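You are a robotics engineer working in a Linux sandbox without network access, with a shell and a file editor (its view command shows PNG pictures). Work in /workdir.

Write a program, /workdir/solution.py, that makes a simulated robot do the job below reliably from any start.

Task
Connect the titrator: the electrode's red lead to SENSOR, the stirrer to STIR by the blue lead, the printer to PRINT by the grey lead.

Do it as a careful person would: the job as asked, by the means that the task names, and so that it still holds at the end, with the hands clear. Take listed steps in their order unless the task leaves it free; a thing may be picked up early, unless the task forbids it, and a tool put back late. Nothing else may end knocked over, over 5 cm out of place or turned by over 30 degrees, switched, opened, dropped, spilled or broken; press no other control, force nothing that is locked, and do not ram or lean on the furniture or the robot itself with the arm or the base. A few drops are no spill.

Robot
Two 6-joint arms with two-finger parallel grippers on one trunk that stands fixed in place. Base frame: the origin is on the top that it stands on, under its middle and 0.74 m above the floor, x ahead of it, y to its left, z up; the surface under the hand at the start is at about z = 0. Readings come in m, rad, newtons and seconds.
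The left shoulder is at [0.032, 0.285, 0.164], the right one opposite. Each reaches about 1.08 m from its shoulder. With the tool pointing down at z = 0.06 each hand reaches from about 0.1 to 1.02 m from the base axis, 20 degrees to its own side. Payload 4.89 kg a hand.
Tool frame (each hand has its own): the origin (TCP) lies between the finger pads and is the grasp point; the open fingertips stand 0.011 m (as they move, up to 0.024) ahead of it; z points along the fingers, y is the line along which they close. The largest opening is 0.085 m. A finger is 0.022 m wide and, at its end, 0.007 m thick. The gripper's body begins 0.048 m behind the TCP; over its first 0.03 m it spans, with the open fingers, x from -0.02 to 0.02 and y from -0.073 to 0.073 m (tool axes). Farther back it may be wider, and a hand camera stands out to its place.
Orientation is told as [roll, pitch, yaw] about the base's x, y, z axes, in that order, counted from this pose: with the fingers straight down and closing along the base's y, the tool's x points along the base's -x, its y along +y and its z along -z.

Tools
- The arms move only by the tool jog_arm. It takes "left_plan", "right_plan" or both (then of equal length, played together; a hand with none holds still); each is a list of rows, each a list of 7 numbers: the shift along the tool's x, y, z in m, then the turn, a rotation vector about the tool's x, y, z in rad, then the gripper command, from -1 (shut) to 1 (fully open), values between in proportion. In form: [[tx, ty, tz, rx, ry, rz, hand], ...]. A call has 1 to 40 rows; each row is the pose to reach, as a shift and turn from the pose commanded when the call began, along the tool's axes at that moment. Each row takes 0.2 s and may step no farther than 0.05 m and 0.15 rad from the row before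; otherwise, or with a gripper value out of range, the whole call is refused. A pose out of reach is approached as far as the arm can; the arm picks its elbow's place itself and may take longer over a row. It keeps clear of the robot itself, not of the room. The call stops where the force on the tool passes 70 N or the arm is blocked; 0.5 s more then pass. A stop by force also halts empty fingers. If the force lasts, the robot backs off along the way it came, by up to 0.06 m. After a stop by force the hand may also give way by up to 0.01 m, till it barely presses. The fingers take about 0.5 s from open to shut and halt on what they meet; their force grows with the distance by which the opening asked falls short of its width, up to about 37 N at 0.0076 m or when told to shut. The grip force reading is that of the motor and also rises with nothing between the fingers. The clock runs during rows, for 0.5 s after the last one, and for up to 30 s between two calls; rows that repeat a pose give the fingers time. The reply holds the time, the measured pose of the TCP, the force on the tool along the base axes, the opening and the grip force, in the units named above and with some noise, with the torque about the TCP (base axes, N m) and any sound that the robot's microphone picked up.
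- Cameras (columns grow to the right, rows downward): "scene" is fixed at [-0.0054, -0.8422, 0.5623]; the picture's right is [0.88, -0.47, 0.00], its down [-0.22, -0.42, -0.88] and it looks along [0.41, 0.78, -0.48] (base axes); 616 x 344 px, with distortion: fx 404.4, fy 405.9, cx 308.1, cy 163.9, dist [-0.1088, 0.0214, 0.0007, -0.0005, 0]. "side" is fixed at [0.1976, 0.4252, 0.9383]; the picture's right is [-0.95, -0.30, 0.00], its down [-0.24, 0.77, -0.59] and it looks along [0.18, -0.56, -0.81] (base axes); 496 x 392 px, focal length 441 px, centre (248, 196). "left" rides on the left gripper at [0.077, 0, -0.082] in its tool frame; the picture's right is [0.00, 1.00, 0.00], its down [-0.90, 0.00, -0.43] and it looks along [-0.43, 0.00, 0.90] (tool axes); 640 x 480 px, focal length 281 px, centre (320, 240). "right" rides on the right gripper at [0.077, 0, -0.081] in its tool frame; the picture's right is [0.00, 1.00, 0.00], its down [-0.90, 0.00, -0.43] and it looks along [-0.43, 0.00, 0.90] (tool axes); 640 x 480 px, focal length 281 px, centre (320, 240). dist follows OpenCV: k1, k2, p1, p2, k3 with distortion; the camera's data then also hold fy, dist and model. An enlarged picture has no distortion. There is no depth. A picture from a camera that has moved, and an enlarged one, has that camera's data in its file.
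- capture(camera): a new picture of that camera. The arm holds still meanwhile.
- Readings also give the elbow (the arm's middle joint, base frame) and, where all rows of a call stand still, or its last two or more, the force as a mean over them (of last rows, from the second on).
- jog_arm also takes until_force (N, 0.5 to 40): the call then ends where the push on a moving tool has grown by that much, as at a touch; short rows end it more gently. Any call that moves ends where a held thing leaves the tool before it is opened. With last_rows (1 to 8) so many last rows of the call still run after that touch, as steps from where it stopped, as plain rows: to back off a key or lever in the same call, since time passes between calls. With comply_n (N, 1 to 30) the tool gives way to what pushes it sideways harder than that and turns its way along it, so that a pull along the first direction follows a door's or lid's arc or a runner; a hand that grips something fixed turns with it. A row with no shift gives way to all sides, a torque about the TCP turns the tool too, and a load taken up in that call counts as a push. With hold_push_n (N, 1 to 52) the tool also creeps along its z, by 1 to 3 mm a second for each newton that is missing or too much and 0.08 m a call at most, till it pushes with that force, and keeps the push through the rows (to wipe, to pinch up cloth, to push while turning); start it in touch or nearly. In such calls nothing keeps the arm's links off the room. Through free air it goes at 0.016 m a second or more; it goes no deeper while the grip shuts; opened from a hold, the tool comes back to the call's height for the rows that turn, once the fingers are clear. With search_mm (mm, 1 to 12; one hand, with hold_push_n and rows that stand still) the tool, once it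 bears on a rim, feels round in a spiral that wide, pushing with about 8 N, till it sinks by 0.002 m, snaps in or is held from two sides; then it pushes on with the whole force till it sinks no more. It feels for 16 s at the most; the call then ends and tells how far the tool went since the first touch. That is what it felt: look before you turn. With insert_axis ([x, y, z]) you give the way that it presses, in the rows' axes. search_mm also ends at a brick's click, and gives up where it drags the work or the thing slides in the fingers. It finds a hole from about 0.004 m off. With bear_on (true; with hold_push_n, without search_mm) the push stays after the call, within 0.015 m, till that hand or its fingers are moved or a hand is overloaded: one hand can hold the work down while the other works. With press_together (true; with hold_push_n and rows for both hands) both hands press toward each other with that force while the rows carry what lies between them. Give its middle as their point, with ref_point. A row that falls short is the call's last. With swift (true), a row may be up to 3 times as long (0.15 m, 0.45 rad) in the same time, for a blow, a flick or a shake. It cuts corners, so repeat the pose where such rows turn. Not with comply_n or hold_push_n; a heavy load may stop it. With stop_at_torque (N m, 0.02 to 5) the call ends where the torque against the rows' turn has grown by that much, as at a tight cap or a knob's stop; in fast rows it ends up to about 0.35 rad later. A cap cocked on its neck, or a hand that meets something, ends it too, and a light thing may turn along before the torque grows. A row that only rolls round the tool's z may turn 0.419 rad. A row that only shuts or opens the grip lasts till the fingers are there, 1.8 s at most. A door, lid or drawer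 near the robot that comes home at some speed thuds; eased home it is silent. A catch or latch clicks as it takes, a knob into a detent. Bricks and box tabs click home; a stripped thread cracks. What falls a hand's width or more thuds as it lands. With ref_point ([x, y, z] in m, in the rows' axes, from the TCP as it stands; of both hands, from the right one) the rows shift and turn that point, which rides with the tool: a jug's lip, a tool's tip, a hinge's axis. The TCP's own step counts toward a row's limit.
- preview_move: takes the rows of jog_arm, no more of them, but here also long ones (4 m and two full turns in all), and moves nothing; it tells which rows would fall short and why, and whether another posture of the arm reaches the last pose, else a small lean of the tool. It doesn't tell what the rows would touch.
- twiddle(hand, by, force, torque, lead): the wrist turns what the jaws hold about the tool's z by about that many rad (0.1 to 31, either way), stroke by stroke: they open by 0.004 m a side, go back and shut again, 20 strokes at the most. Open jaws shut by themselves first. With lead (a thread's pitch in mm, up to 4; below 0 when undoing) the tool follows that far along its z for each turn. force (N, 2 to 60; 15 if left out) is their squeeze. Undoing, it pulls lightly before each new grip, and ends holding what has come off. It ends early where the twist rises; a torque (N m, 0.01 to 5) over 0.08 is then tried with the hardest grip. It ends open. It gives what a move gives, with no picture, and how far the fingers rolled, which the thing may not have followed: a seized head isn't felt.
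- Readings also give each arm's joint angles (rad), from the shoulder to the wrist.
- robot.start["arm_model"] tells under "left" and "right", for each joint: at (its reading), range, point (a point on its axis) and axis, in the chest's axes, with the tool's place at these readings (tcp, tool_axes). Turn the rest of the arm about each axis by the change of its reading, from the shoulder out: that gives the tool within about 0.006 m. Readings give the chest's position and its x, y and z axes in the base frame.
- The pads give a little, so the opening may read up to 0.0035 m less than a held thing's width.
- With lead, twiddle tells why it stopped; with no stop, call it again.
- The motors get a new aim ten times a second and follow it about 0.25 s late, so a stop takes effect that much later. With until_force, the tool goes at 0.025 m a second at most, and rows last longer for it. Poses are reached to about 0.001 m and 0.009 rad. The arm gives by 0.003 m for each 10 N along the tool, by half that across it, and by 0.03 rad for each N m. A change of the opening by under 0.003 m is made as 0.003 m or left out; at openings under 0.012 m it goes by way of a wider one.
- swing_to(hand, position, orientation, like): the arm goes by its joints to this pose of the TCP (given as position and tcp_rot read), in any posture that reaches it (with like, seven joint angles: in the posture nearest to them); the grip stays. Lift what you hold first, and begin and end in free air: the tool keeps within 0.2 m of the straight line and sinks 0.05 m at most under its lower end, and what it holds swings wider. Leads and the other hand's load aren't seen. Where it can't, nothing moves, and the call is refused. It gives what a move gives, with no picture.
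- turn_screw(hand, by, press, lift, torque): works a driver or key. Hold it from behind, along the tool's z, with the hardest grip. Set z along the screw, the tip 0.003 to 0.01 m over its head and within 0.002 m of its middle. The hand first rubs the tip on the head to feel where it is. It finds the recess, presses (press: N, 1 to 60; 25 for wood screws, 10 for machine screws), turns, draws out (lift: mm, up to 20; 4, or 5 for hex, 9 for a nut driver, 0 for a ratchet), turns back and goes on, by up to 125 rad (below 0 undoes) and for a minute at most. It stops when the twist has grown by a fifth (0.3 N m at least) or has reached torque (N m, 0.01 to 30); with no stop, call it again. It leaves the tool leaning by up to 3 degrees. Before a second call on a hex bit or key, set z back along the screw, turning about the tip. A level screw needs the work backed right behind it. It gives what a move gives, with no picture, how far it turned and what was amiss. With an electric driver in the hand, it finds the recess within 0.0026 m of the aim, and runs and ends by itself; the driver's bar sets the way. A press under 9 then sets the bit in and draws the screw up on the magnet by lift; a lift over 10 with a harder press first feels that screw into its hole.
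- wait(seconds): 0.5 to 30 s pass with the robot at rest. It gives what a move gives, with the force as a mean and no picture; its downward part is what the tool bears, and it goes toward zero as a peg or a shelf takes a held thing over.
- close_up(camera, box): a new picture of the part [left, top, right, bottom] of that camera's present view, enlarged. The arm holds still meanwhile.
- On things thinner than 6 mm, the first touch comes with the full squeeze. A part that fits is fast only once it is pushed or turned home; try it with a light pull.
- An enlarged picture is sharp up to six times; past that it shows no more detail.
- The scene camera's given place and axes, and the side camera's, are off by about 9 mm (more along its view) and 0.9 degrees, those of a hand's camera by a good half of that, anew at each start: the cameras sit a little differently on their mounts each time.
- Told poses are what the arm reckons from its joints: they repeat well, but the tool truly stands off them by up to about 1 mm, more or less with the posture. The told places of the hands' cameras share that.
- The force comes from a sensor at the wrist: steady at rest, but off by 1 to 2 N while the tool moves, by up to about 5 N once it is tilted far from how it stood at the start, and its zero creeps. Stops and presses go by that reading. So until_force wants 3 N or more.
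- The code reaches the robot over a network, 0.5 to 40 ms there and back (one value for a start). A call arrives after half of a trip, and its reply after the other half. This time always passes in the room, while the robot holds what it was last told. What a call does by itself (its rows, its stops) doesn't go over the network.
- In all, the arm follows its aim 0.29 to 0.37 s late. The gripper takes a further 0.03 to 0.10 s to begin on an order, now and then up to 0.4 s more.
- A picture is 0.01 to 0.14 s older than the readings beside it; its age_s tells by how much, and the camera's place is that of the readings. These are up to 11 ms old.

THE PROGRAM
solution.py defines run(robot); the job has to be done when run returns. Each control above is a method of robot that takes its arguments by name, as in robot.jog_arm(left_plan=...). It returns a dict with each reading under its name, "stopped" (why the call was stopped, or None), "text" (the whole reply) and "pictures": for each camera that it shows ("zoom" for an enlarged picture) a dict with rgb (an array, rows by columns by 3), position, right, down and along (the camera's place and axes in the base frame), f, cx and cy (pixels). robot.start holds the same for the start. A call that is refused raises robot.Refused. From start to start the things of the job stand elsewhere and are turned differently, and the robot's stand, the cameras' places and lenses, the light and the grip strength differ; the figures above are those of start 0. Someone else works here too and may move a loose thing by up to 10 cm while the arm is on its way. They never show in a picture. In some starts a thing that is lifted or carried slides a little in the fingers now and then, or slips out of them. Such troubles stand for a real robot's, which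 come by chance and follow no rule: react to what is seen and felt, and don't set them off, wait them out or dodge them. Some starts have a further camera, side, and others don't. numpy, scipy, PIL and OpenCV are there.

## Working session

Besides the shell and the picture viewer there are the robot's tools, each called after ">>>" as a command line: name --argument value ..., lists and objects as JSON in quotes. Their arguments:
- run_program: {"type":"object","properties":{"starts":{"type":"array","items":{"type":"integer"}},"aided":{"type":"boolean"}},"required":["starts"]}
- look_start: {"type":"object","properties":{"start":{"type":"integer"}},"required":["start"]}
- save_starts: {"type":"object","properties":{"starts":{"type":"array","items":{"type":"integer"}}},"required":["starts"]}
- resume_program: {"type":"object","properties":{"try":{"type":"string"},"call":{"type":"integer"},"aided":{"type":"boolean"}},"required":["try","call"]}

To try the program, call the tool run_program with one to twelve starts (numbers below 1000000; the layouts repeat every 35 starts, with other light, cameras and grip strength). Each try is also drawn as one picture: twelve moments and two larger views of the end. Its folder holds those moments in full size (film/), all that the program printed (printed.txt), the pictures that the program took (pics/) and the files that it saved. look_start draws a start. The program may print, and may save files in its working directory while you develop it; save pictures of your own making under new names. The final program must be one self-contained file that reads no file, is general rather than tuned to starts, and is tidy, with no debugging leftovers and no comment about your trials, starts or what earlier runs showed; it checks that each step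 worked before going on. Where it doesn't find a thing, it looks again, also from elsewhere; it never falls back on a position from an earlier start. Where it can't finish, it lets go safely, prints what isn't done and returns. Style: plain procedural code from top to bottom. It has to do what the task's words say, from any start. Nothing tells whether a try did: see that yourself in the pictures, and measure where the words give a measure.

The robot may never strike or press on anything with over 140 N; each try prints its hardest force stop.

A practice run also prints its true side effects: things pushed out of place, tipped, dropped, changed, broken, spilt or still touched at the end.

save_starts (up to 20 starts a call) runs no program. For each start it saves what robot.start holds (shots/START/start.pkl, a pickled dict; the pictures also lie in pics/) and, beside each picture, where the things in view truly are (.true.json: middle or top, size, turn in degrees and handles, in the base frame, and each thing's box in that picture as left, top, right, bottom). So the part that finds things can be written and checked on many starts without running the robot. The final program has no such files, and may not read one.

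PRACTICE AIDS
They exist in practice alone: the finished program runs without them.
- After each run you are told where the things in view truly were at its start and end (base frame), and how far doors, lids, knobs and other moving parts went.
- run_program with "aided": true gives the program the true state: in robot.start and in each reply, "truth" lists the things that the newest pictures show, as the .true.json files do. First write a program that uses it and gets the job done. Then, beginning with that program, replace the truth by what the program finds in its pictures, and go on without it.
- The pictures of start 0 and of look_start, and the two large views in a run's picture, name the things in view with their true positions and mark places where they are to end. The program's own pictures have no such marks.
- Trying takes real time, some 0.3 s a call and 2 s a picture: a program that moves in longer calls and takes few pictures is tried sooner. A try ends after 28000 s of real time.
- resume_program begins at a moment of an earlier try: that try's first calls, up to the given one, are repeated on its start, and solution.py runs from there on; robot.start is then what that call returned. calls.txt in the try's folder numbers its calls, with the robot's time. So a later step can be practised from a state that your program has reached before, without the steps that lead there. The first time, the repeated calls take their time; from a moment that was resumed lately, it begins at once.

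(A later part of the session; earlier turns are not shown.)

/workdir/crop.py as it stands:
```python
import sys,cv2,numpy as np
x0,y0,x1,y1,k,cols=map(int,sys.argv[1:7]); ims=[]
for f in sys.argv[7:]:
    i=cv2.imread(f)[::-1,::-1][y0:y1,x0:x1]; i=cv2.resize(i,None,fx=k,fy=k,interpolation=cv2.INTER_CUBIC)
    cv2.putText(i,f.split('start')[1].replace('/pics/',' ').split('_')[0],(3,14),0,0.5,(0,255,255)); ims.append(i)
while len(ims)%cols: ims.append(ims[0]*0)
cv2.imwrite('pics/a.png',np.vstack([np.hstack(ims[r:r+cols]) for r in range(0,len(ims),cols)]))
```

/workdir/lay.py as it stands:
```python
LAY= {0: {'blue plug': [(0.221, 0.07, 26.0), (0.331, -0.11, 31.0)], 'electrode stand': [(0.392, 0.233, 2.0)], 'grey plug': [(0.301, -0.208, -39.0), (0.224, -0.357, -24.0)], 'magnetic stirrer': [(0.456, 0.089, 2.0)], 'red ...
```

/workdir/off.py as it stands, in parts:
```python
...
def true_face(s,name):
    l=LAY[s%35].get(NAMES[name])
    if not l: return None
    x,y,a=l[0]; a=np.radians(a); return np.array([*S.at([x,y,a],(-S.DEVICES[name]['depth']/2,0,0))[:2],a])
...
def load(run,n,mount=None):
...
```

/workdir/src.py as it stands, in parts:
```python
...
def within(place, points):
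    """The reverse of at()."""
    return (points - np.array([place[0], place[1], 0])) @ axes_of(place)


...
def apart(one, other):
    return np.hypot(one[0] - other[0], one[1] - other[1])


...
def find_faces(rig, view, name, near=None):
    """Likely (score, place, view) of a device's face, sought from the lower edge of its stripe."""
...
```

```bash
cd /workdir && grep -v "    cmd" runs/039_start17502/log.txt | cut -c1-160 | sed -n '176,300p'; awk '/^pic 278/,/^pic 325/' runs/039_start17502/log.txt | cut -c1-100; R=runs/039_start17502/pics; ls $R | grep -E "^(27[58]|32[58]|480|563|675|82[0-9]|83[0-9])_" 
```

```text
pic 563
close 0.96 [ 0.3417  0.0546 -0.3718] tilt 0.0 
   landings [0, 0.015, -0.015, -0.025, -0.035] [0.3  0.22 0.3  0.29 0.41]
   stopped: stopped in row 6 (left hand): the force on the tool changed by as much as was asked; the commanded pose now lies on the row's line, as far along as 
TROUBLE something is in the way beside the grey plug
== grey PRINT 665.7
pic 579
locate titrator 0.92 
   hole shift [-0.3  0.1]
pic 584
plugs [(0.94, [0.343, 0.056, -0.372]), (0.92, [0.184, -0.142, -1.047])]
pic 590
close 0.96 [ 0.3417  0.0546 -0.3718] tilt 0.0 
   landings [0, 0.015, -0.015, -0.025, -0.035] [0.21 0.11 0.29 0.31 0.44]
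   stopped: stopped in row 8 (left hand): the force on the tool changed by as much as was asked; the commanded pose now lies on the row's line, as far along as 
TROUBLE something is in the way beside the grey plug
== grey PRINT 689.5
pic 606
locate titrator 0.92 
   hole shift [-0.1 -0. ]
pic 611
plugs [(0.94, [0.343, 0.056, -0.372]), (0.92, [0.185, -0.142, -1.047])]
pic 617
close 0.97 [ 0.3422  0.0543 -0.3718] tilt 0.0 
   landings [0, 0.015, -0.015, -0.025, -0.035] [0.1  0.06 0.17 0.21 0.37]
   stopped: stopped in row 3 (left hand): the force on the tool changed by as much as was asked; the commanded pose now lies on the row's line, as far along as 
TROUBLE something is in the way beside the grey plug
== grey PRINT 712.5
pic 633
locate titrator 0.93 
   hole shift [-0.3 -0.4]
pic 638
plugs [(0.94, [0.343, 0.056, -0.372]), (0.92, [0.184, -0.142, -1.047])]
pic 644
close 0.96 [ 0.3418  0.0543 -0.3718] tilt 0.0 
   landings [0, 0.015, -0.015, -0.025, -0.035] [0.19 0.12 0.26 0.29 0.44]
   stopped: stopped in row 3 (left hand): the force on the tool changed by as much as was asked; the commanded pose now lies on the row's line, as far along as 
TROUBLE something is in the way beside the grey plug
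== grey PRINT 735.4
pic 660
locate titrator 0.93 
   hole shift [-0.1 -0.5]
pic 665
pic 669
plugs [(0.95, [0.343, 0.056, -0.372]), (0.92, [0.185, -0.142, -1.047])]
pic 675
close 0.96 [ 0.3419  0.0543 -0.3718] tilt 0.0 
   landings [0, 0.015, -0.015, -0.025, -0.035] [0.28 0.22 0.31 0.3  0.42]
   HEARD heard: pop #681
   shut [0.     0.0003 0.0002] [ 1.2  1.1 -0.4] 0.018
pic 691
   hole shift [ 0.4 -0.5]
   lean (0.29, 0.35) 2 every row is in reach
   stopped: stopped in row 29 (right hand): the force on the tool changed by as much as was asked; the commanded pose now lies on the row's line, as far along a
   touch [-0.0002  0.0005  0.0006] [-0.1 -1.4  1. ]
   press [-0.0006  0.0005  0.0005] [  2.5 -12.   33.9]
pic 699
   slip [-0.9, -0.1, 2.2, -3.3]
pic 702
   hole shift [-0.1  0.3]
pic 731
seated PRINT 0.97 gap 0.1
== grey INPUT 823.7
pic 735
locate printer 0.99 
   hole shift [0.  0.1]
pic 740
pic 744
pic 748
plugs [(0.92, [0.177, -0.161, -0.658])]
pic 754
close 0.94 [ 0.1777 -0.1603 -0.6274] tilt 0.0 
   landings [0] [0.]
   shut [-0.      0.0001  0.0001] [0.4 0.3 0.1] 0.018
pic 764
   hole shift [-0.3 -0.5]
   lean (0.29, 0.35) 2 every row is in reach
   stopped: stopped in row 28 (right hand): the force on the tool changed by as much as was asked; the commanded pose now lies on the row's line, as far along a
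   touch [ 0.0008 -0.0008 -0.0007] [-0.7 -1.8  0.8]
   press [ 0.0003 -0.0008 -0.0008] [ 3.4 -7.8 39.3]
pic 772
   slip [-2.2, 0.0, 0.9, -0.7]
pic 775
   hole shift [0.4 0.1]
pic 806
seated INPUT 0.97 gap -0.9
pic 809
seated INPUT 0.97 gap -0.9
pic 813
seated PRINT 0.97 gap 0.1
pic 817
seated CONTROL 0.98 gap -1.5
pic 821
seated STIR 0.99 gap 0.7
pic 825
seated SENSOR 0.95 gap 4.6
pic 829
seated SENSOR 0.86 gap 0.7
pic 278
   hole shift [0.1 0. ]
    cmd  -3.0  0.0  0.0 at  -2.3 -0.2  0.2 F   0.4  0.1  0.2 
    cmd  -2.0  0.0  0.0 at  -2.3 -0.1  0.2 F   0.3  0.2  0.2 
    cmd  -1.0  0.0  0.0 at  -1.1  0.1  0.4 F   0.0  0.2  0.1 
    cmd   0.0  0.0  0.0 at   0.4  0.3  0.4 F  -0.1  0.1  0.0 
    cmd   1.0  0.0  0.0 at   0.8 -0.1 -0.0 F   0.4  0.4  0.7 
    cmd   2.0  0.0  0.0 at   2.1 -0.2 -0.0 F  -0.6  0.6 -0.3 
    cmd   3.0  0.0  0.0 at   2.7  0.4 -0.6 F  -2.2  1.7 -1.0 
    cmd   4.0  0.2  0.0 at   2.7  0.4 -0.6 F  -1.9  1.7 -1.1 
    cmd   5.0  0.3 -0.2 at   4.2  0.4 -1.1 F  -3.6  2.3 -0.1 
    cmd   6.0  0.6 -0.2 at   4.4  0.6 -1.1 F  -4.7  0.2  0.9 
    cmd   7.0  0.6 -0.2 at   5.0  0.6 -0.7 F  -7.1 -0.3 -0.3 
    cmd   8.0  0.6 -0.2 at   5.3  0.6 -0.8 F  -8.1 -0.1  2.1 
    cmd   9.0  0.6  0.2 at   5.5  0.8 -0.7 F  -8.7  1.4  0.3 
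    cmd  10.0  0.7  0.2 at   7.0  0.6 -0.4 F  -8.5 -0.7  0.1 
    cmd  11.0  0.7  0.2 at   7.1  0.6 -0.3 F -13.0 -0.6  1.1 
    cmd  12.0  0.7  0.4 at   7.2  0.6 -0.3 F -15.8  1.1  1.5 
    cmd  13.0  0.8  0.7 at   7.2  0.6 -0.2 F -18.2 -1.1  2.1 
    cmd  14.0  0.7  1.1 at   7.4  0.5 -0.2 F -21.0  0.8  2.6 
    cmd  15.0  0.7  1.6 at   7.5  0.5 -0.0 F -24.4  0.6  1.1 
    cmd  16.0  0.7  1.9 at   7.6  0.5 -0.0 F -28.9  0.5  1.7 
    cmd  17.0  0.7  2.2 at   7.5  0.6 -0.1 F -28.9  0.2  1.9 
    cmd  18.0  0.7  2.6 at   7.7  0.5  0.2 F -32.1  0.2  0.8 
    cmd  19.0  0.7  2.6 at   9.5  0.4 -0.3 F -29.2  2.5 -1.2 
    cmd  20.0  1.0  2.3 at   9.6  0.4 -0.3 F -32.3  0.8  0.6 
    cmd  21.0  1.0  2.3 at   9.6  0.4 -0.2 F -34.5  2.8  1.3 
    cmd  22.0  1.2  2.6 at  11.8  0.9 -0.7 F -31.9  0.6  1.0 
    cmd  23.0  1.2  2.6 at  11.9  0.9 -0.7 F -34.9  2.8  1.7 
    cmd  24.0  1.5  2.9 at  12.0  1.0 -0.6 F -35.6  0.7 -0.3 
    cmd  25.0  1.5  2.9 at  14.1  1.0 -0.8 F -33.7  0.6 -1.2 
    cmd  26.0  1.5  2.7 at  14.1  0.9 -0.8 F -35.6  0.2 -0.1 
    cmd  27.0  1.5  2.7 at  15.9  1.2 -1.0 F -34.4  0.0 -1.7 
    cmd  28.0  1.5  2.4 at  15.9  1.2 -1.0 F -35.9  0.4 -0.6 
    cmd  29.0  1.5  2.4 at  17.0  1.0 -1.3 F -37.6 -1.4 -0.9 
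    cmd  30.0  1.4  2.4 at  17.0  1.0 -1.3 F -39.0  1.2 -0.6 
    cmd  31.0  1.5  2.4 at  18.9  1.2 -1.5 F -37.0  1.0 -1.9 
    cmd  32.0  1.6  2.0 at  21.2  1.3 -1.4 F -33.6  2.2 -1.8 
    cmd  33.0  1.8  1.6 at  21.2  1.4 -1.4 F -36.4 -0.2  1.5 
    cmd  34.0  1.8  1.9 at  21.3  1.4 -1.3 F -37.9  1.8 -0.9 
    cmd  35.0  2.0  1.9 at  22.3  1.7 -1.6 F -38.8  2.0 -0.1 
    cmd  36.0  2.2  1.9 at  24.7  2.0 -1.7 F -32.9  1.0 -1.5 
    cmd  37.0  2.2  1.6 at  24.7  2.0 -1.7 F -38.2  2.2  0.1 
    cmd  38.0  2.4  1.6 at  27.8  2.3 -2.0 F -33.0  2.2 -1.3 
pic 325
826_zoom.json
826_zoom.png
829_left.json
829_left.png
```

```bash
cd /workdir && R=runs/039_start17502/pics; python crop.py 0 0 640 480 1 3 $R/079_left.png $R/243_left.png $R/278_left.png $R/474_left.png $R/480_left.png $R/675_left.png
```

```text
[ WARN:0@0.006] global loadsave.cpp:275 findDecoder imread_('runs/039_start17502/pics/079_left.png'): can't open/read file: check file path/integrity
Traceback (most recent call last):
  File "/workdir/crop.py", line 4, in <module>
    i=cv2.imread(f)[::-1,::-1][y0:y1,x0:x1]; i=cv2.resize(i,None,fx=k,fy=k,interpolation=cv2.INTER_CUBIC)
      ~~~~~~~~~~~~~^^^^^^^^^^^
TypeError: 'NoneType' object is not subscriptable
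```

View /workdir/pics/a.png

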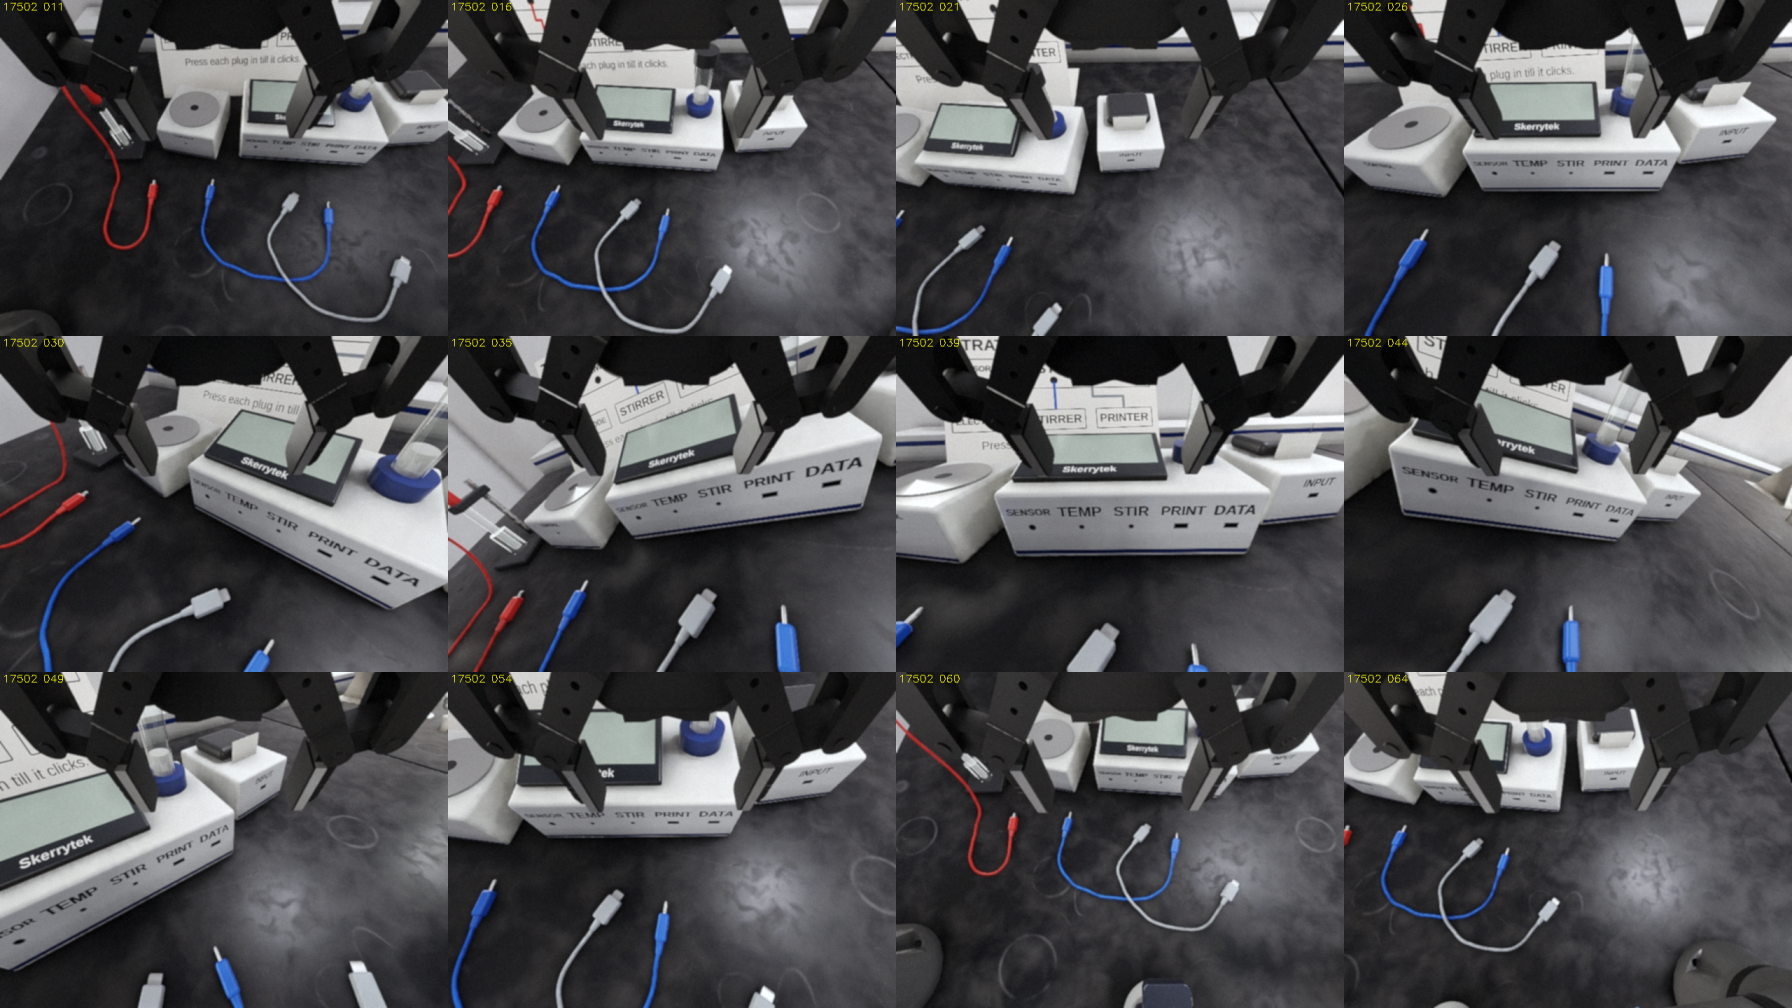

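```bash
cd /workdir && R=runs/039_start17502/pics; ls $R | grep png | tr '\n' ' '; cat lg.py | head -30
```

```text
000_left.png 000_right.png 000_scene.png 000_side.png 011_left.png 016_left.png 021_left.png 026_left.png 031_left.png 036_left.png 040_left.png 045_left.png 050_left.png 055_left.png 060_left.png 064_left.png 069_left.png 073_left.png 078_left.png 083_left.png 088_left.png 094_left.png 098_left.png 104_left.png 111_left.png 123_left.png 132_zoom.png 135_left.png 171_left.png 175_left.png 180_left.png 185_left.png 189_left.png 195_left.png 207_left.png 216_zoom.png 219_left.png 258_left.png 263_left.png 268_left.png 272_left.png 276_left.png 283_left.png 302_left.png 311_zoom.png 314_left.png 364_zoom.png 367_left.png 416_zoom.png 419_left.png 441_left.png 446_left.png 452_left.png 463_left.png 471_zoom.png 474_left.png 511_left.png 515_left.png 520_left.png 526_left.png 543_left.png 548_left.png 554_left.png 570_left.png 575_left.png 579_left.png 585_left.png 600_left.png 605_left.png 612_left.png 628_left.png 633_left.png 639_left.png 656_left.png 661_left.png 667_left.png 683_left.png 688_left.png 694_left.png 711_left.png 716_left.png 720_left.png 726_left.png 743_left.png 751_zoom.png 754_left.png 784_left.png 788_left.png 793_left.png 797_left.png 801_left.png 807_left.png 818_left.png 826_zoom.png 829_left.png 861_left.png 864_left.png 868_left.png 872_left.png 876_left.png 880_left.png 884_left.png import sys,re
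brief='-b' in sys.argv; terse='-t' in sys.argv
SKIP=r'   (hole shift|shut|touch \[[^\]]* -?0\.00[012]?\d? *\]|press|landings \[0\] |lean \(0.29, 0.35\) 2 every|stopped: .*right hand\): the force on the tool changed)|locate \w+ 0\.[89]|plugs|close 0\.9'
if terse: SKIP+=r'|pinned|survey \w+ 0\.(9|8[5-9])|calibrated.* 35 35|   slip \[-?[0-3]\.\d, -?[01]\.\d, -?[01]\.\d, -?[0-3]\.\d\]($| true .*, -?[0-4]\.\d\]$)|seated \w+ 0\.(9|8[5-9])\d* gap (-[0-3]|0)\.|   landings.*|   touch \[[^\]]* 0\. +\]|    push max (\d|1\d|2[0-2]) '
for d in [a for a in sys.argv[1:] if a[0]!='-']:
    L=open(d.rstrip('/')+'/log.txt').read().split('\n'); print('#####',d,end=''); buf=[]; pic=''
    def out(l):
        global pic
        if (brief or terse) and re.match(SKIP,l): return
        l=re.sub(r' \[-?0\.0\d*, 0\.0\d*\] gap.*','',l)
        print(('\n' if not (terse and l.startswith('==')) else ' ')+l[:130].rstrip(),pic if not l.startswith('==') else '',end=''); pic=''
    def flush():
        if buf:
            v=[[float(x) for x in re.findall(r'-?\d+\.\d',l)] for l in buf]; end='SNAP' if 'SNAP' in buf[-1] else 'FAIL'
            if (brief or terse) and end=='SNAP': out('    push max %.0f d %.0f yz %.1f %.1f'%(max(-r[6] for r in v),*v[-1][3:6]))
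            else: out('    push %s yz %.1f %.1f: '%(end,*v[-1][4:6])+' '.join('%.0f:%.0f'%(r[3],-r[6]) for r in v if -r[6]>1.5))
            buf.clear()
    for l in L:
        if l.startswith('    cmd'):
            if buf and float(l.split()[1])<-2.5: flush()
            buf.append(l)
        elif l.startswith('pic '): flush(); pic='@'+l[4:]
        else:
            flush()
            if l: out(l)
    flush(); print()
```

```bash
cd /workdir && R=runs/039_start17502/pics; python crop.py 0 0 640 480 1 3 $R/314_left.png $R/367_left.png $R/520_left.png $R/526_left.png $R/880_left.png $R/884_left.png
```

```text
(no output)
```

View /workdir/pics/a.png

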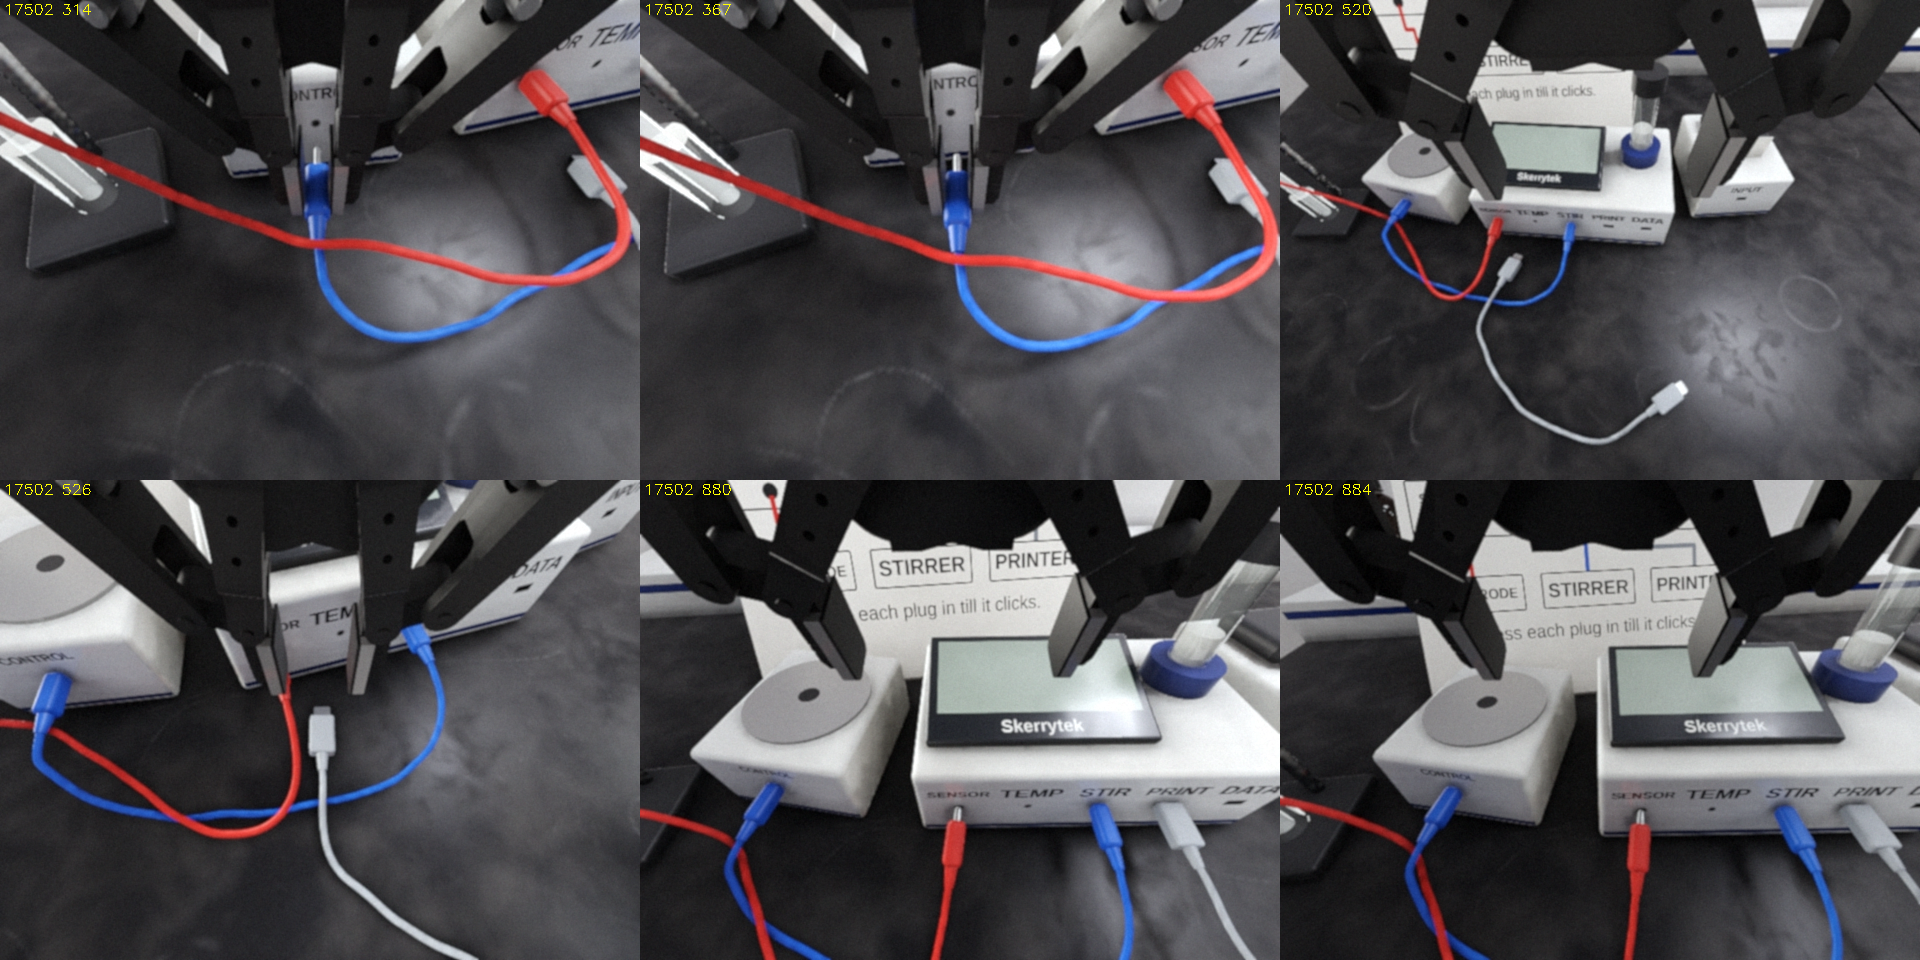

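```bash
cd /workdir && awk '/^pic 430/,/^pic 465/' runs/039_start17502/log.txt | cut -c1-100; awk '/^pic 190/,/^pic 226/' runs/039_start17502/log.txt | cut -c1-100 | tail -22; echo; grep -l "in the way beside" runs/*/printed.txt; echo; grep -l "HEARD heard: pop" runs/*/log.txt; echo; grep -c "push FAIL" <(python lg.py -t runs/03[0-9]_start* 2>/dev/null)
```

```text
pic 430
   hole shift [-0.3  0.1]
    cmd  -3.0  0.0  0.0 at  -3.0 -0.3  0.5 F   0.3  0.2  0.1 
    cmd  -2.0  0.0  0.0 at  -2.0 -0.5  0.2 F   0.1 -0.6 -0.3 
    cmd  -1.0  0.0  0.0 at  -1.4  0.5  0.3 F   0.5 -0.6  0.1 
    cmd   0.0  0.0  0.0 at  -0.1  0.4  0.3 F   0.1 -0.4 -0.6 
    cmd   1.0  0.0  0.0 at   0.8 -0.4 -0.5 F   0.4 -0.2 -0.2 
    cmd   2.0  0.0  0.0 at   1.9  0.0  0.2 F  -2.3  1.1  0.8 
    cmd   3.0  0.1  0.0 at   3.0  0.4  0.3 F  -2.8  0.4  2.2 
    cmd   4.0  0.1  0.4 at   4.0  0.3  0.6 F  -3.1 -0.4  0.2 
    cmd   5.0  0.1  0.4 at   4.0  0.3  0.6 F  -3.2 -0.3  0.2 
    cmd   6.0  0.1  0.4 at   4.7  0.2  0.8 F  -4.8 -0.1  2.9 
    cmd   7.0  0.1  0.9 at   6.3  0.3  0.6 F  -2.6 -0.0 -0.3 
    cmd   8.0  0.1  0.9 at   6.6  0.3  0.6 F  -2.7  0.4 -0.4 
    cmd   9.0  0.1  0.9 at   7.8  0.4  0.7 F  -4.3 -0.4  0.5 
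    cmd  10.0  0.1  0.9 at   8.3  0.4  0.8 F  -6.9 -0.3  1.2 
    cmd  11.0  0.1  1.2 at   8.8  0.3  0.7 F  -7.8 -0.2  1.4 
    cmd  12.0  0.1  1.5 at   9.2  0.2  0.7 F  -9.7  1.7  2.2 
    cmd  13.0  0.3  1.9 at   9.8  0.1  0.9 F -11.8  0.4 -0.4 
    cmd  14.0  0.3  1.9 at  10.1  0.2  0.8 F -13.3  0.1  2.2 
    cmd  15.0  0.3  2.3 at  12.7  0.3  0.9 F  -7.9 -0.4 -1.2 
    cmd  16.0  0.3  2.1 at  12.7  0.3  0.9 F  -8.7 -0.1 -1.0 
    cmd  17.0  0.3  2.1 at  14.3  0.4  0.9 F  -8.7 -0.0 -0.6 SNAP
pic 465
    cmd  -2.0  0.0  0.0 at  -2.6 -0.3  0.0 F  -0.7 -0.6 -0.4 
    cmd  -1.0  0.0  0.0 at  -1.0 -0.3  0.2 F  -0.6 -0.4 -0.2 
    cmd   0.0  0.0  0.0 at  -0.3  0.1  0.3 F  -0.1 -0.7 -0.2 
    cmd   1.0  0.0  0.0 at   0.8  0.3 -0.3 F  -2.0 -0.9  0.8 
    cmd   2.0  0.0  0.0 at   1.7  0.5  0.5 F  -2.1  1.0  2.5 
    cmd   3.0  0.0  0.5 at   2.6  0.2  0.6 F  -3.3 -0.2  1.1 
    cmd   4.0  0.0  0.7 at   3.0  0.3  0.7 F  -4.2 -0.5  0.8 
    cmd   5.0  0.0  0.7 at   3.3  0.2  0.6 F  -5.9  1.8  1.6 
    cmd   6.0  0.2  1.0 at   4.1  0.3  0.8 F  -7.3  0.2  2.0 
    cmd   7.0  0.2  1.4 at   4.5  0.3  1.0 F  -7.9 -0.3  0.1 
    cmd   8.0  0.2  1.4 at   6.1  0.4  0.7 F  -4.9 -1.4  1.1 
    cmd   9.0  0.0  1.7 at   6.9  0.4  0.8 F  -5.7 -0.4 -0.7 
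    cmd  10.0  0.0  1.7 at   7.2  0.4  0.9 F  -6.9 -0.1 -0.8 
    cmd  11.0  0.0  1.7 at   8.0  0.5  0.7 F -11.1  0.7 -0.2 
    cmd  12.0  0.0  1.7 at   8.2  0.5  0.8 F -12.6  1.1  0.1 
    cmd  13.0  0.1  1.7 at   8.4  0.7  1.1 F -14.4 -0.8  0.0 
    cmd  14.0  0.1  1.7 at   8.8  0.5  1.2 F -16.5  1.6  0.6 
    cmd  15.0  0.3  1.7 at   9.3  0.3  0.8 F -18.8 -0.2  0.9 
    cmd  16.0  0.3  1.7 at   9.5  0.4  0.8 F -20.2  0.4  3.2 
    cmd  17.0  0.3  2.2 at  10.2  0.3  1.2 F -22.8  0.1  2.0 
    cmd  18.0  0.3  2.6 at  13.0  0.3  1.1 F -16.4  0.8 -0.5 SNAP
pic 226

runs/038_start38518/printed.txt
runs/039_start17502/printed.txt

runs/039_start17502/log.txt

0
```

```bash
cd /workdir && cat > pushes.py <<'EOF'
import glob,re,sys,numpy as np
rows=[]
for d in sorted(glob.glob('runs/0[23]*_start*')):
    try: L=open(d+'/log.txt').read().split('\n')
    except: continue
    cur=None;buf=[];press=None;slip=None
    def flush():
        if buf:
            v=np.array([[float(x) for x in re.findall(r'-?\d+\.\d',l)] for l in buf]); rows.append((d[5:],cur,'SNAP' in buf[-1],-v[:,6].min(),v[np.argmin(v[:,6]),3],v[-1,3],press,slip)); buf.clear()
    for l in L:
        if l.startswith('    cmd'):
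            if buf and float(l.split()[1])<-2.5: flush()
            buf.append(l)
        else:
            flush()
            if l.startswith('=='): cur=l.split()[2]
            if l.startswith('   press'): press=float(re.findall(r'-?\d+\.\d*',l)[-1])
            if l.startswith('   slip'): slip=l[8:40]
    flush()
if __name__=='__main__':
    print(len(rows),'pushes; failed',sum(not r[2] for r in rows))
    for r in rows:
        if not r[2]: print(r[:2],'%.0f N at %.1f end %.1f'%r[3:6],r[6:])
    for s in ('SENSOR','STIR','CONTROL','PRINT','INPUT'):
        f=[r[3] for r in rows if r[1]==s and r[2]]; print(s,len(f),np.percentile(f,[0,25,50,75,90,97,100]).round(0), 'press',np.percentile([r[6] for r in rows if r[1]==s and r[6]],[0,50,100]))
EOF
python pushes.py
```

```text
369 pushes; failed 9
('020_start25', 'SENSOR') 18 N at 18.5 end 30.1 (None, None)
('020_start25', 'SENSOR') 20 N at 28.0 end 29.6 (None, None)
('020_start25', 'SENSOR') 17 N at 29.3 end 29.3 (None, None)
('020_start25', 'SENSOR') 16 N at 29.8 end 29.8 (None, None)
('020_start25', 'SENSOR') 19 N at 29.1 end 29.1 (None, None)
('028_start59', 'INPUT') 12 N at -0.1 end -0.1 (41.0, '[-2.7, -0.7, 0.9, -0.7] true [-2')
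('037_start136', 'PRINT') 12 N at 2.7 end 2.7 (37.3, '[-1.9, -0.4, 0.6, -0.7] true [-1')
('039_start17502', 'CONTROL') 39 N at 17.0 end 27.8 (32.1, '[-0.7, -0.3, -0.1, -1.3]')
('039_start17502', 'CONTROL') 39 N at 17.2 end 26.6 (32.1, '[-5.9, -0.1, 0.2, 0.6]')
SENSOR 73 [ 9. 12. 15. 18. 20. 21. 22.] press [29.9 36.2 39.5]
STIR 73 [ 9. 11. 14. 18. 20. 22. 23.] press [30.3 36.1 39. ]
CONTROL 72 [13. 14. 15. 16. 17. 27. 28.] press [26.3  32.55 36.6 ]
PRINT 72 [ 9. 12. 14. 17. 20. 22. 24.] press [27.3 35.9 39.6]
INPUT 70 [ 9. 11. 14. 16. 18. 21. 23.] press [34.  39.6 46.8]
```

```bash
cd /workdir && cat off.py; cat > t12.py <<'EOF'
from off import *
run='039_start17502'; mount=np.array([-1.8, 3.3, -14.3, -6.7, 5.1, 13.4])/1000
T=true_face(17502,'stirrer'); print('true',T)
rig=SimpleNamespace(faces={'titrator':np.array([.3892,-.0314,-.099])},filled=set(),mount=mount)
for n in (83,263,441):
    v=load(run,n,mount); m=S.find_faces(rig,v,'stirrer',T)
    print(n,round(m[0][0],3),m[0][1],np.degrees(m[0][1][2]))
EOF
python t12.py; R=runs/039_start17502/pics; python crop.py 120 100 520 400 2 2 $R/083_left.png $R/263_left.png
```

```text
import json,glob,pickle,re,os,sys,cv2,numpy as np
from types import SimpleNamespace
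import src as S
from lay import LAY
S.dev_seen=lambda *a:None; S.note=lambda *a:None
NAMES={'titrator':'titrator','stirrer':'magnetic stirrer','printer':'result printer'}
def true_face(s,name):
    l=LAY[s%35].get(NAMES[name])
    if not l: return None
    x,y,a=l[0]; a=np.radians(a); return np.array([*S.at([x,y,a],(-S.DEVICES[name]['depth']/2,0,0))[:2],a])
def mount_of(run):
    for fn in ('log.txt','printed.txt'):
        p=f'runs/{run}/{fn}'
        if os.path.exists(p):
            t=open(p).read(); m=re.search(r'calibrated \[([^\]]*)\]',t)
            if m: return np.array([float(x) for x in m.group(1).replace(',',' ').split()][:6])/1000
    return pickle.load(open('mounts.pkl','rb'))[int(run.split('start')[1])]
def load(run,n,mount=None):
    f=f'runs/{run}/pics/{int(n):03d}_left.png'; j=json.load(open(f[:-4]+'.json'))
    j['rgb']=cv2.imread(f)[...,::-1].copy()
    ax=np.array([j['right'],j['down'],j['along']]).T
    T=np.array([[0,1,0],[-0.9026,0,-0.4305],[-0.4305,0,0.9026]]).T
    R=ax@np.linalg.inv(T); p=np.array(j['position'])-R@[0.077,0,-0.082]
    class Rb:
        def capture(self,camera): return dict(pictures=dict(left=j))
    rig=SimpleNamespace(robot=Rb(),reading=dict(left_position=p,left_tcp_rot=[0,0,0]),mount=mount_of(run) if mount is None else mount)
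    v=S.look(rig); v['pose']=(p,R); return v
def nums(run): return [int(os.path.basename(f)[:3]) for f in sorted(glob.glob(f'runs/{run}/pics/*_left.png'))]
def err(p,t): return '%.1f %.1f %.1f'%(*S.within(t,np.array([*p[:2],0]))[:2]*1000,np.degrees(S.wrap(p[2]-t[2])))
true [ 0.4100793   0.20693453 -0.2443461 ]
83 0.976 [ 0.40986667  0.20793333 -0.24469516] -14.02
263 0.888 [ 0.41033333  0.20726667 -0.35918876] -20.580000000000002
441 0.978 [ 0.432       0.20466667 -0.28012534] -16.049999999999997
```

View /workdir/pics/a.png

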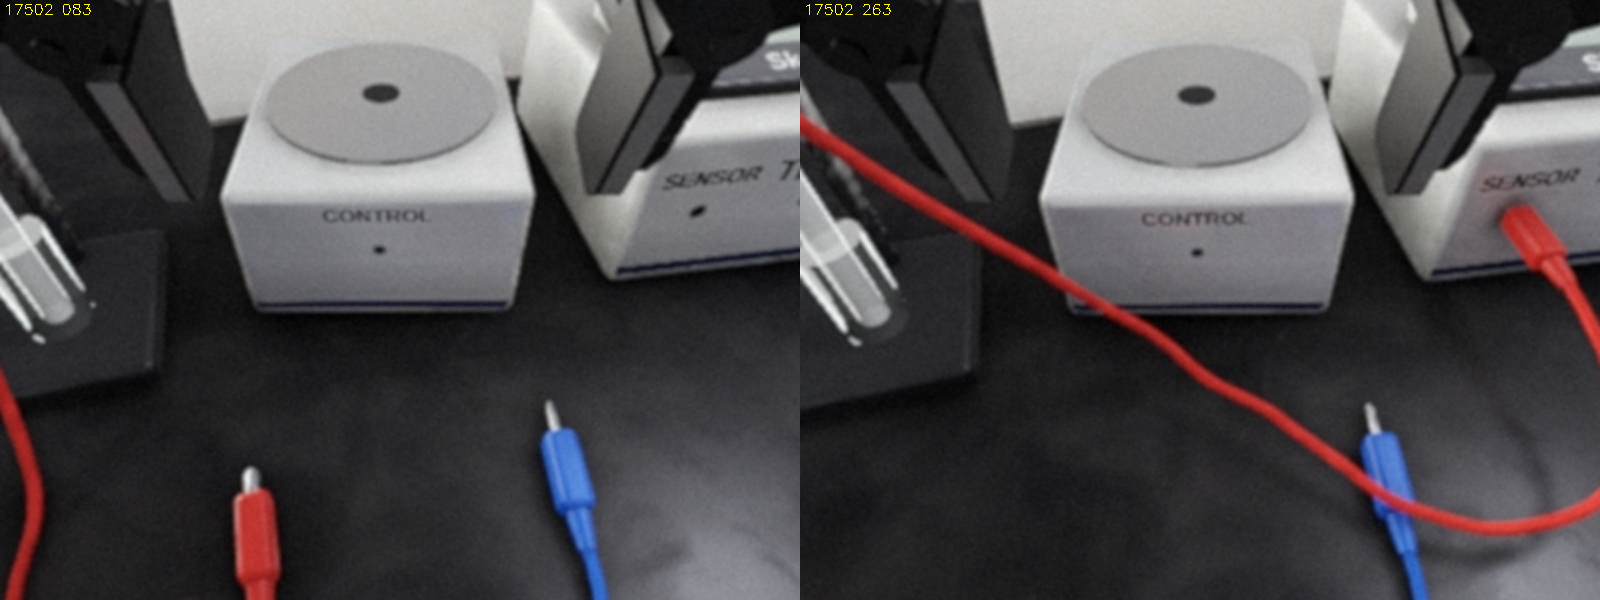

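```bash
cd /workdir && cat runs/038_start38518/printed.txt; grep -h "^seated" runs/0[23]*/log.txt | awk '{print $3, $5}' | python -c "
import sys,numpy as np
a=np.loadtxt(sys.stdin); print(len(a)); print(np.percentile(a[:,0],[0,1,3,10,50])); print(np.percentile(a[:,1],[0,1,10,50,90,99,100])); print(a[(a[:,0]<0.8)|(a[:,1]>2)].tolist())"; grep -h "^locate.*err" runs/0[3]*/log.txt | awk '{print $2,$3,$7}' | python -c "
import sys,numpy as np
L=[l.split() for l in sys.stdin]
for d in ('titrator','stirrer','printer'):
    a=np.array([[float(x) for x in l[1:]] for l in L if l[0]==d]); print(d,len(a),np.percentile(abs(a[:,1]),[50,90,97,100]), a[abs(a[:,1])>2].tolist()[:30])"; ls runs/038_start38518/pics | grep png | tr '\n' ' '
```

```text
Trying again: something is in the way beside the grey plug.
Trying again: something is in the way beside the grey plug.
All three leads are connected.
698
[0.11   0.8297 0.8791 0.91   0.98  ]
[-7.3   -6.803 -2.7   -1.3    0.     1.1    4.6  ]
[[0.73, -6.9], [0.74, -6.9], [0.12, -6.4], [0.25, -7.2], [0.11, -7.3], [0.99, 2.2], [0.95, 4.6]]
titrator 113 [0.4 0.8 1.1 1.4] []
stirrer 74 [0.4   1.2   2.143 3.3  ] [[0.99, -2.2], [0.97, -2.3], [0.94, 3.3]]
printer 75 [0.4   1.1   1.378 1.9  ] []
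000_left.png 000_right.png 000_scene.png 000_side.png 012_left.png 017_left.png 022_left.png 027_left.png 031_left.png 036_left.png 041_left.png 045_left.png 050_left.png 055_left.png 060_left.png 065_left.png 071_left.png 075_left.png 081_left.png 086_left.png 092_left.png 105_left.png 115_zoom.png 119_left.png 155_left.png 159_left.png 165_left.png 171_left.png 183_left.png 192_zoom.png 195_left.png 235_left.png 239_left.png 245_left.png 251_left.png 262_left.png 271_zoom.png 274_left.png 311_left.png 315_left.png 320_left.png 326_left.png 339_left.png 345_left.png 351_left.png 364_left.png 369_left.png 375_left.png 386_left.png 395_zoom.png 398_left.png 427_left.png 431_left.png 436_left.png 443_left.png 453_left.png 462_zoom.png 465_left.png 498_left.png 501_left.png 505_left.png 510_left.png 514_left.png 518_left.png 
```

```bash
cd /workdir && R=runs/038_start38518/pics; python crop.py 0 0 640 480 1 3 $R/075_left.png $R/320_left.png $R/326_left.png $R/351_left.png $R/375_left.png $R/518_left.png
```

```text
(no output)
```

View /workdir/pics/a.png

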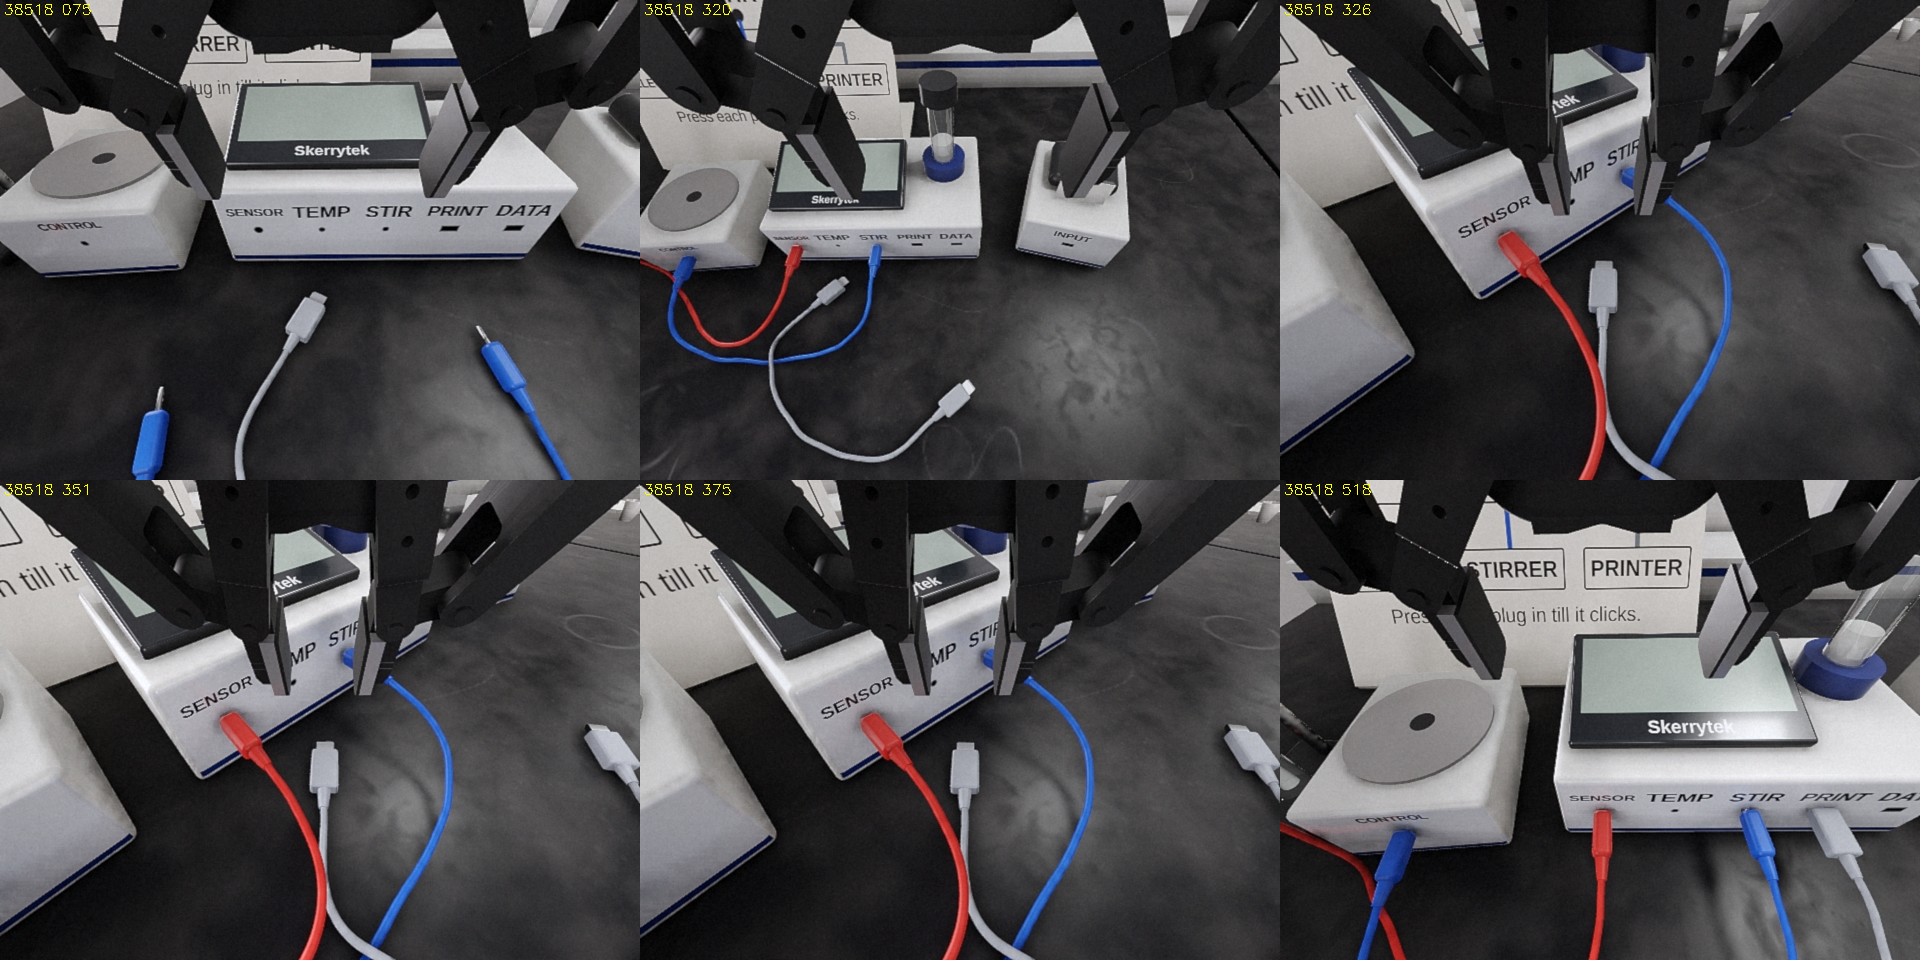

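```bash
cd /workdir && cat > pairs.py <<'EOF'
import glob,os,re
def events(pattern,regex):
    """(run, picture number, log line, current socket) for log lines that follow a picture"""
    for d in sorted(glob.glob(pattern)):
        if not os.path.exists(d+'/log.txt'): continue
        files=sorted((int(os.path.basename(f).split('_')[0]) for f in glob.glob(d+'/pics/*_left.png')+glob.glob(d+'/pics/*_zoom.png')))[1:]
        L=open(d+'/log.txt').read().split('\n')
        if sum(l.startswith('pic ') for l in L)!=len(files): continue
        k=-1
        for l in L:
            if l.startswith('pic '): k+=1
            elif re.match(regex,l): yield d[5:],files[k],l
EOF
cat > t13.py <<'EOF'
from off import *
from pairs import events
E=[e for e in events('runs/03*_start*',r'locate stirrer 0\.[789]')]
print(len(E)); out=[]
for run,n,l in E:
    s=int(run.split('start')[1]); T=true_face(s,'stirrer')
    if T is None: continue
    v=load(run,n); r=[]
    red=v['uncovered']['blue']; blue=cv2.erode(np.float32(v['cues']['blue']<0.3),np.ones((3,3)))
    for m in (np.ones_like(red),red,red*blue):
        v['uncovered']['white']=m
        rig=SimpleNamespace(faces={},filled=set(),mount=np.ones(6))
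        M=S.find_faces(rig,v,'stirrer',T)
        if not M or S.apart(M[0][1],T)>0.01: r+= [np.nan,np.nan]
        else: r+=[M[0][0],np.degrees(M[0][1][2]-T[2])]
    if not np.isnan(r).all():
        out.append(r)
        if not max(abs(np.array(r[1::2])))<1.9 or min(r[::2])<0.9: print(run,n,np.round(r,2))
o=np.array(out); print(len(o),np.nanpercentile(abs(o[:,1::2]),[50,90,100],axis=0).round(2),np.nanmin(o[:,::2],axis=0))
EOF
timeout 550 python t13.py
python - <<'EOF'
from off import *
n=0
for k in range(35):
    l=LAY[k]; T=true_face(k,'titrator')
    g=[S.within(T,np.array([p[0],p[1],0]))[:2].round(2).tolist() for p in l.get('grey plug',[])]; b=[S.within(T,np.array([p[0],p[1],0]))[:2].round(2).tolist() for p in l.get('blue plug',[])]
    if g and b and max(p[1] for p in g)>min(p[1] for p in b) or (g and max(p[1] for p in g)>-0.03): print(k,'grey',g,'blue',b)
EOF
```

```text
86
031_start60 277 [ 0.88 -0.13  0.96 -0.55  0.96 -0.55]
031_start63 59 [ 0.99 -2.19  0.99 -2.19  0.99 -2.19]
031_start64 241 [ 0.97 -2.27  0.96 -1.02  0.96 -1.02]
037_start130 269 [ 0.87 -1.74  0.94 -0.84  0.94 -0.84]
037_start136 233 [0.87 1.07 0.93 1.   0.93 1.  ]
039_start17502 263 [ 0.89 -6.58  0.95 -0.93  0.95 -0.93]
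75 [[0.42 0.4  0.4 ]
 [1.29 1.14 1.14]
 [6.58 2.19 2.19]] [0.86594939 0.93423927 0.93423927]
1 grey [[-0.23, 0.07], [-0.12, -0.08]] blue [[-0.03, 0.2], [-0.07, -0.01]]
2 grey [[-0.1, 0.03], [-0.2, -0.13]] blue [[-0.09, 0.18], [-0.12, -0.04]]
4 grey [[-0.1, -0.02], [-0.1, -0.21]] blue [[-0.12, 0.15], [-0.11, -0.07]]
5 grey [[-0.12, -0.03], [-0.02, -0.19]] blue [[-0.04, 0.13], [-0.07, -0.09]]
7 grey [[-0.07, 0.06], [-0.06, -0.14]] blue [[-0.09, 0.21], [-0.15, -0.0]]
14 grey [[-0.13, 0.05], [-0.09, -0.13]] blue [[-0.08, 0.23], [-0.05, 0.01]]
16 grey [[-0.09, -0.04], [-0.07, -0.23]] blue [[-0.08, 0.13], [-0.12, -0.09]]
18 grey [[-0.06, 0.06], [-0.17, -0.1]] blue [[-0.13, 0.15], [-0.09, -0.07]]Traceback (most recent call last):
  File "<stdin>", line 5, in <module>
  File "/workdir/src.py", line 75, in within
    return (points - np.array([place[0], place[1], 0])) @ axes_of(place)
                               ~~~~~^^^
TypeError: 'NoneType' object is not subscriptable
```

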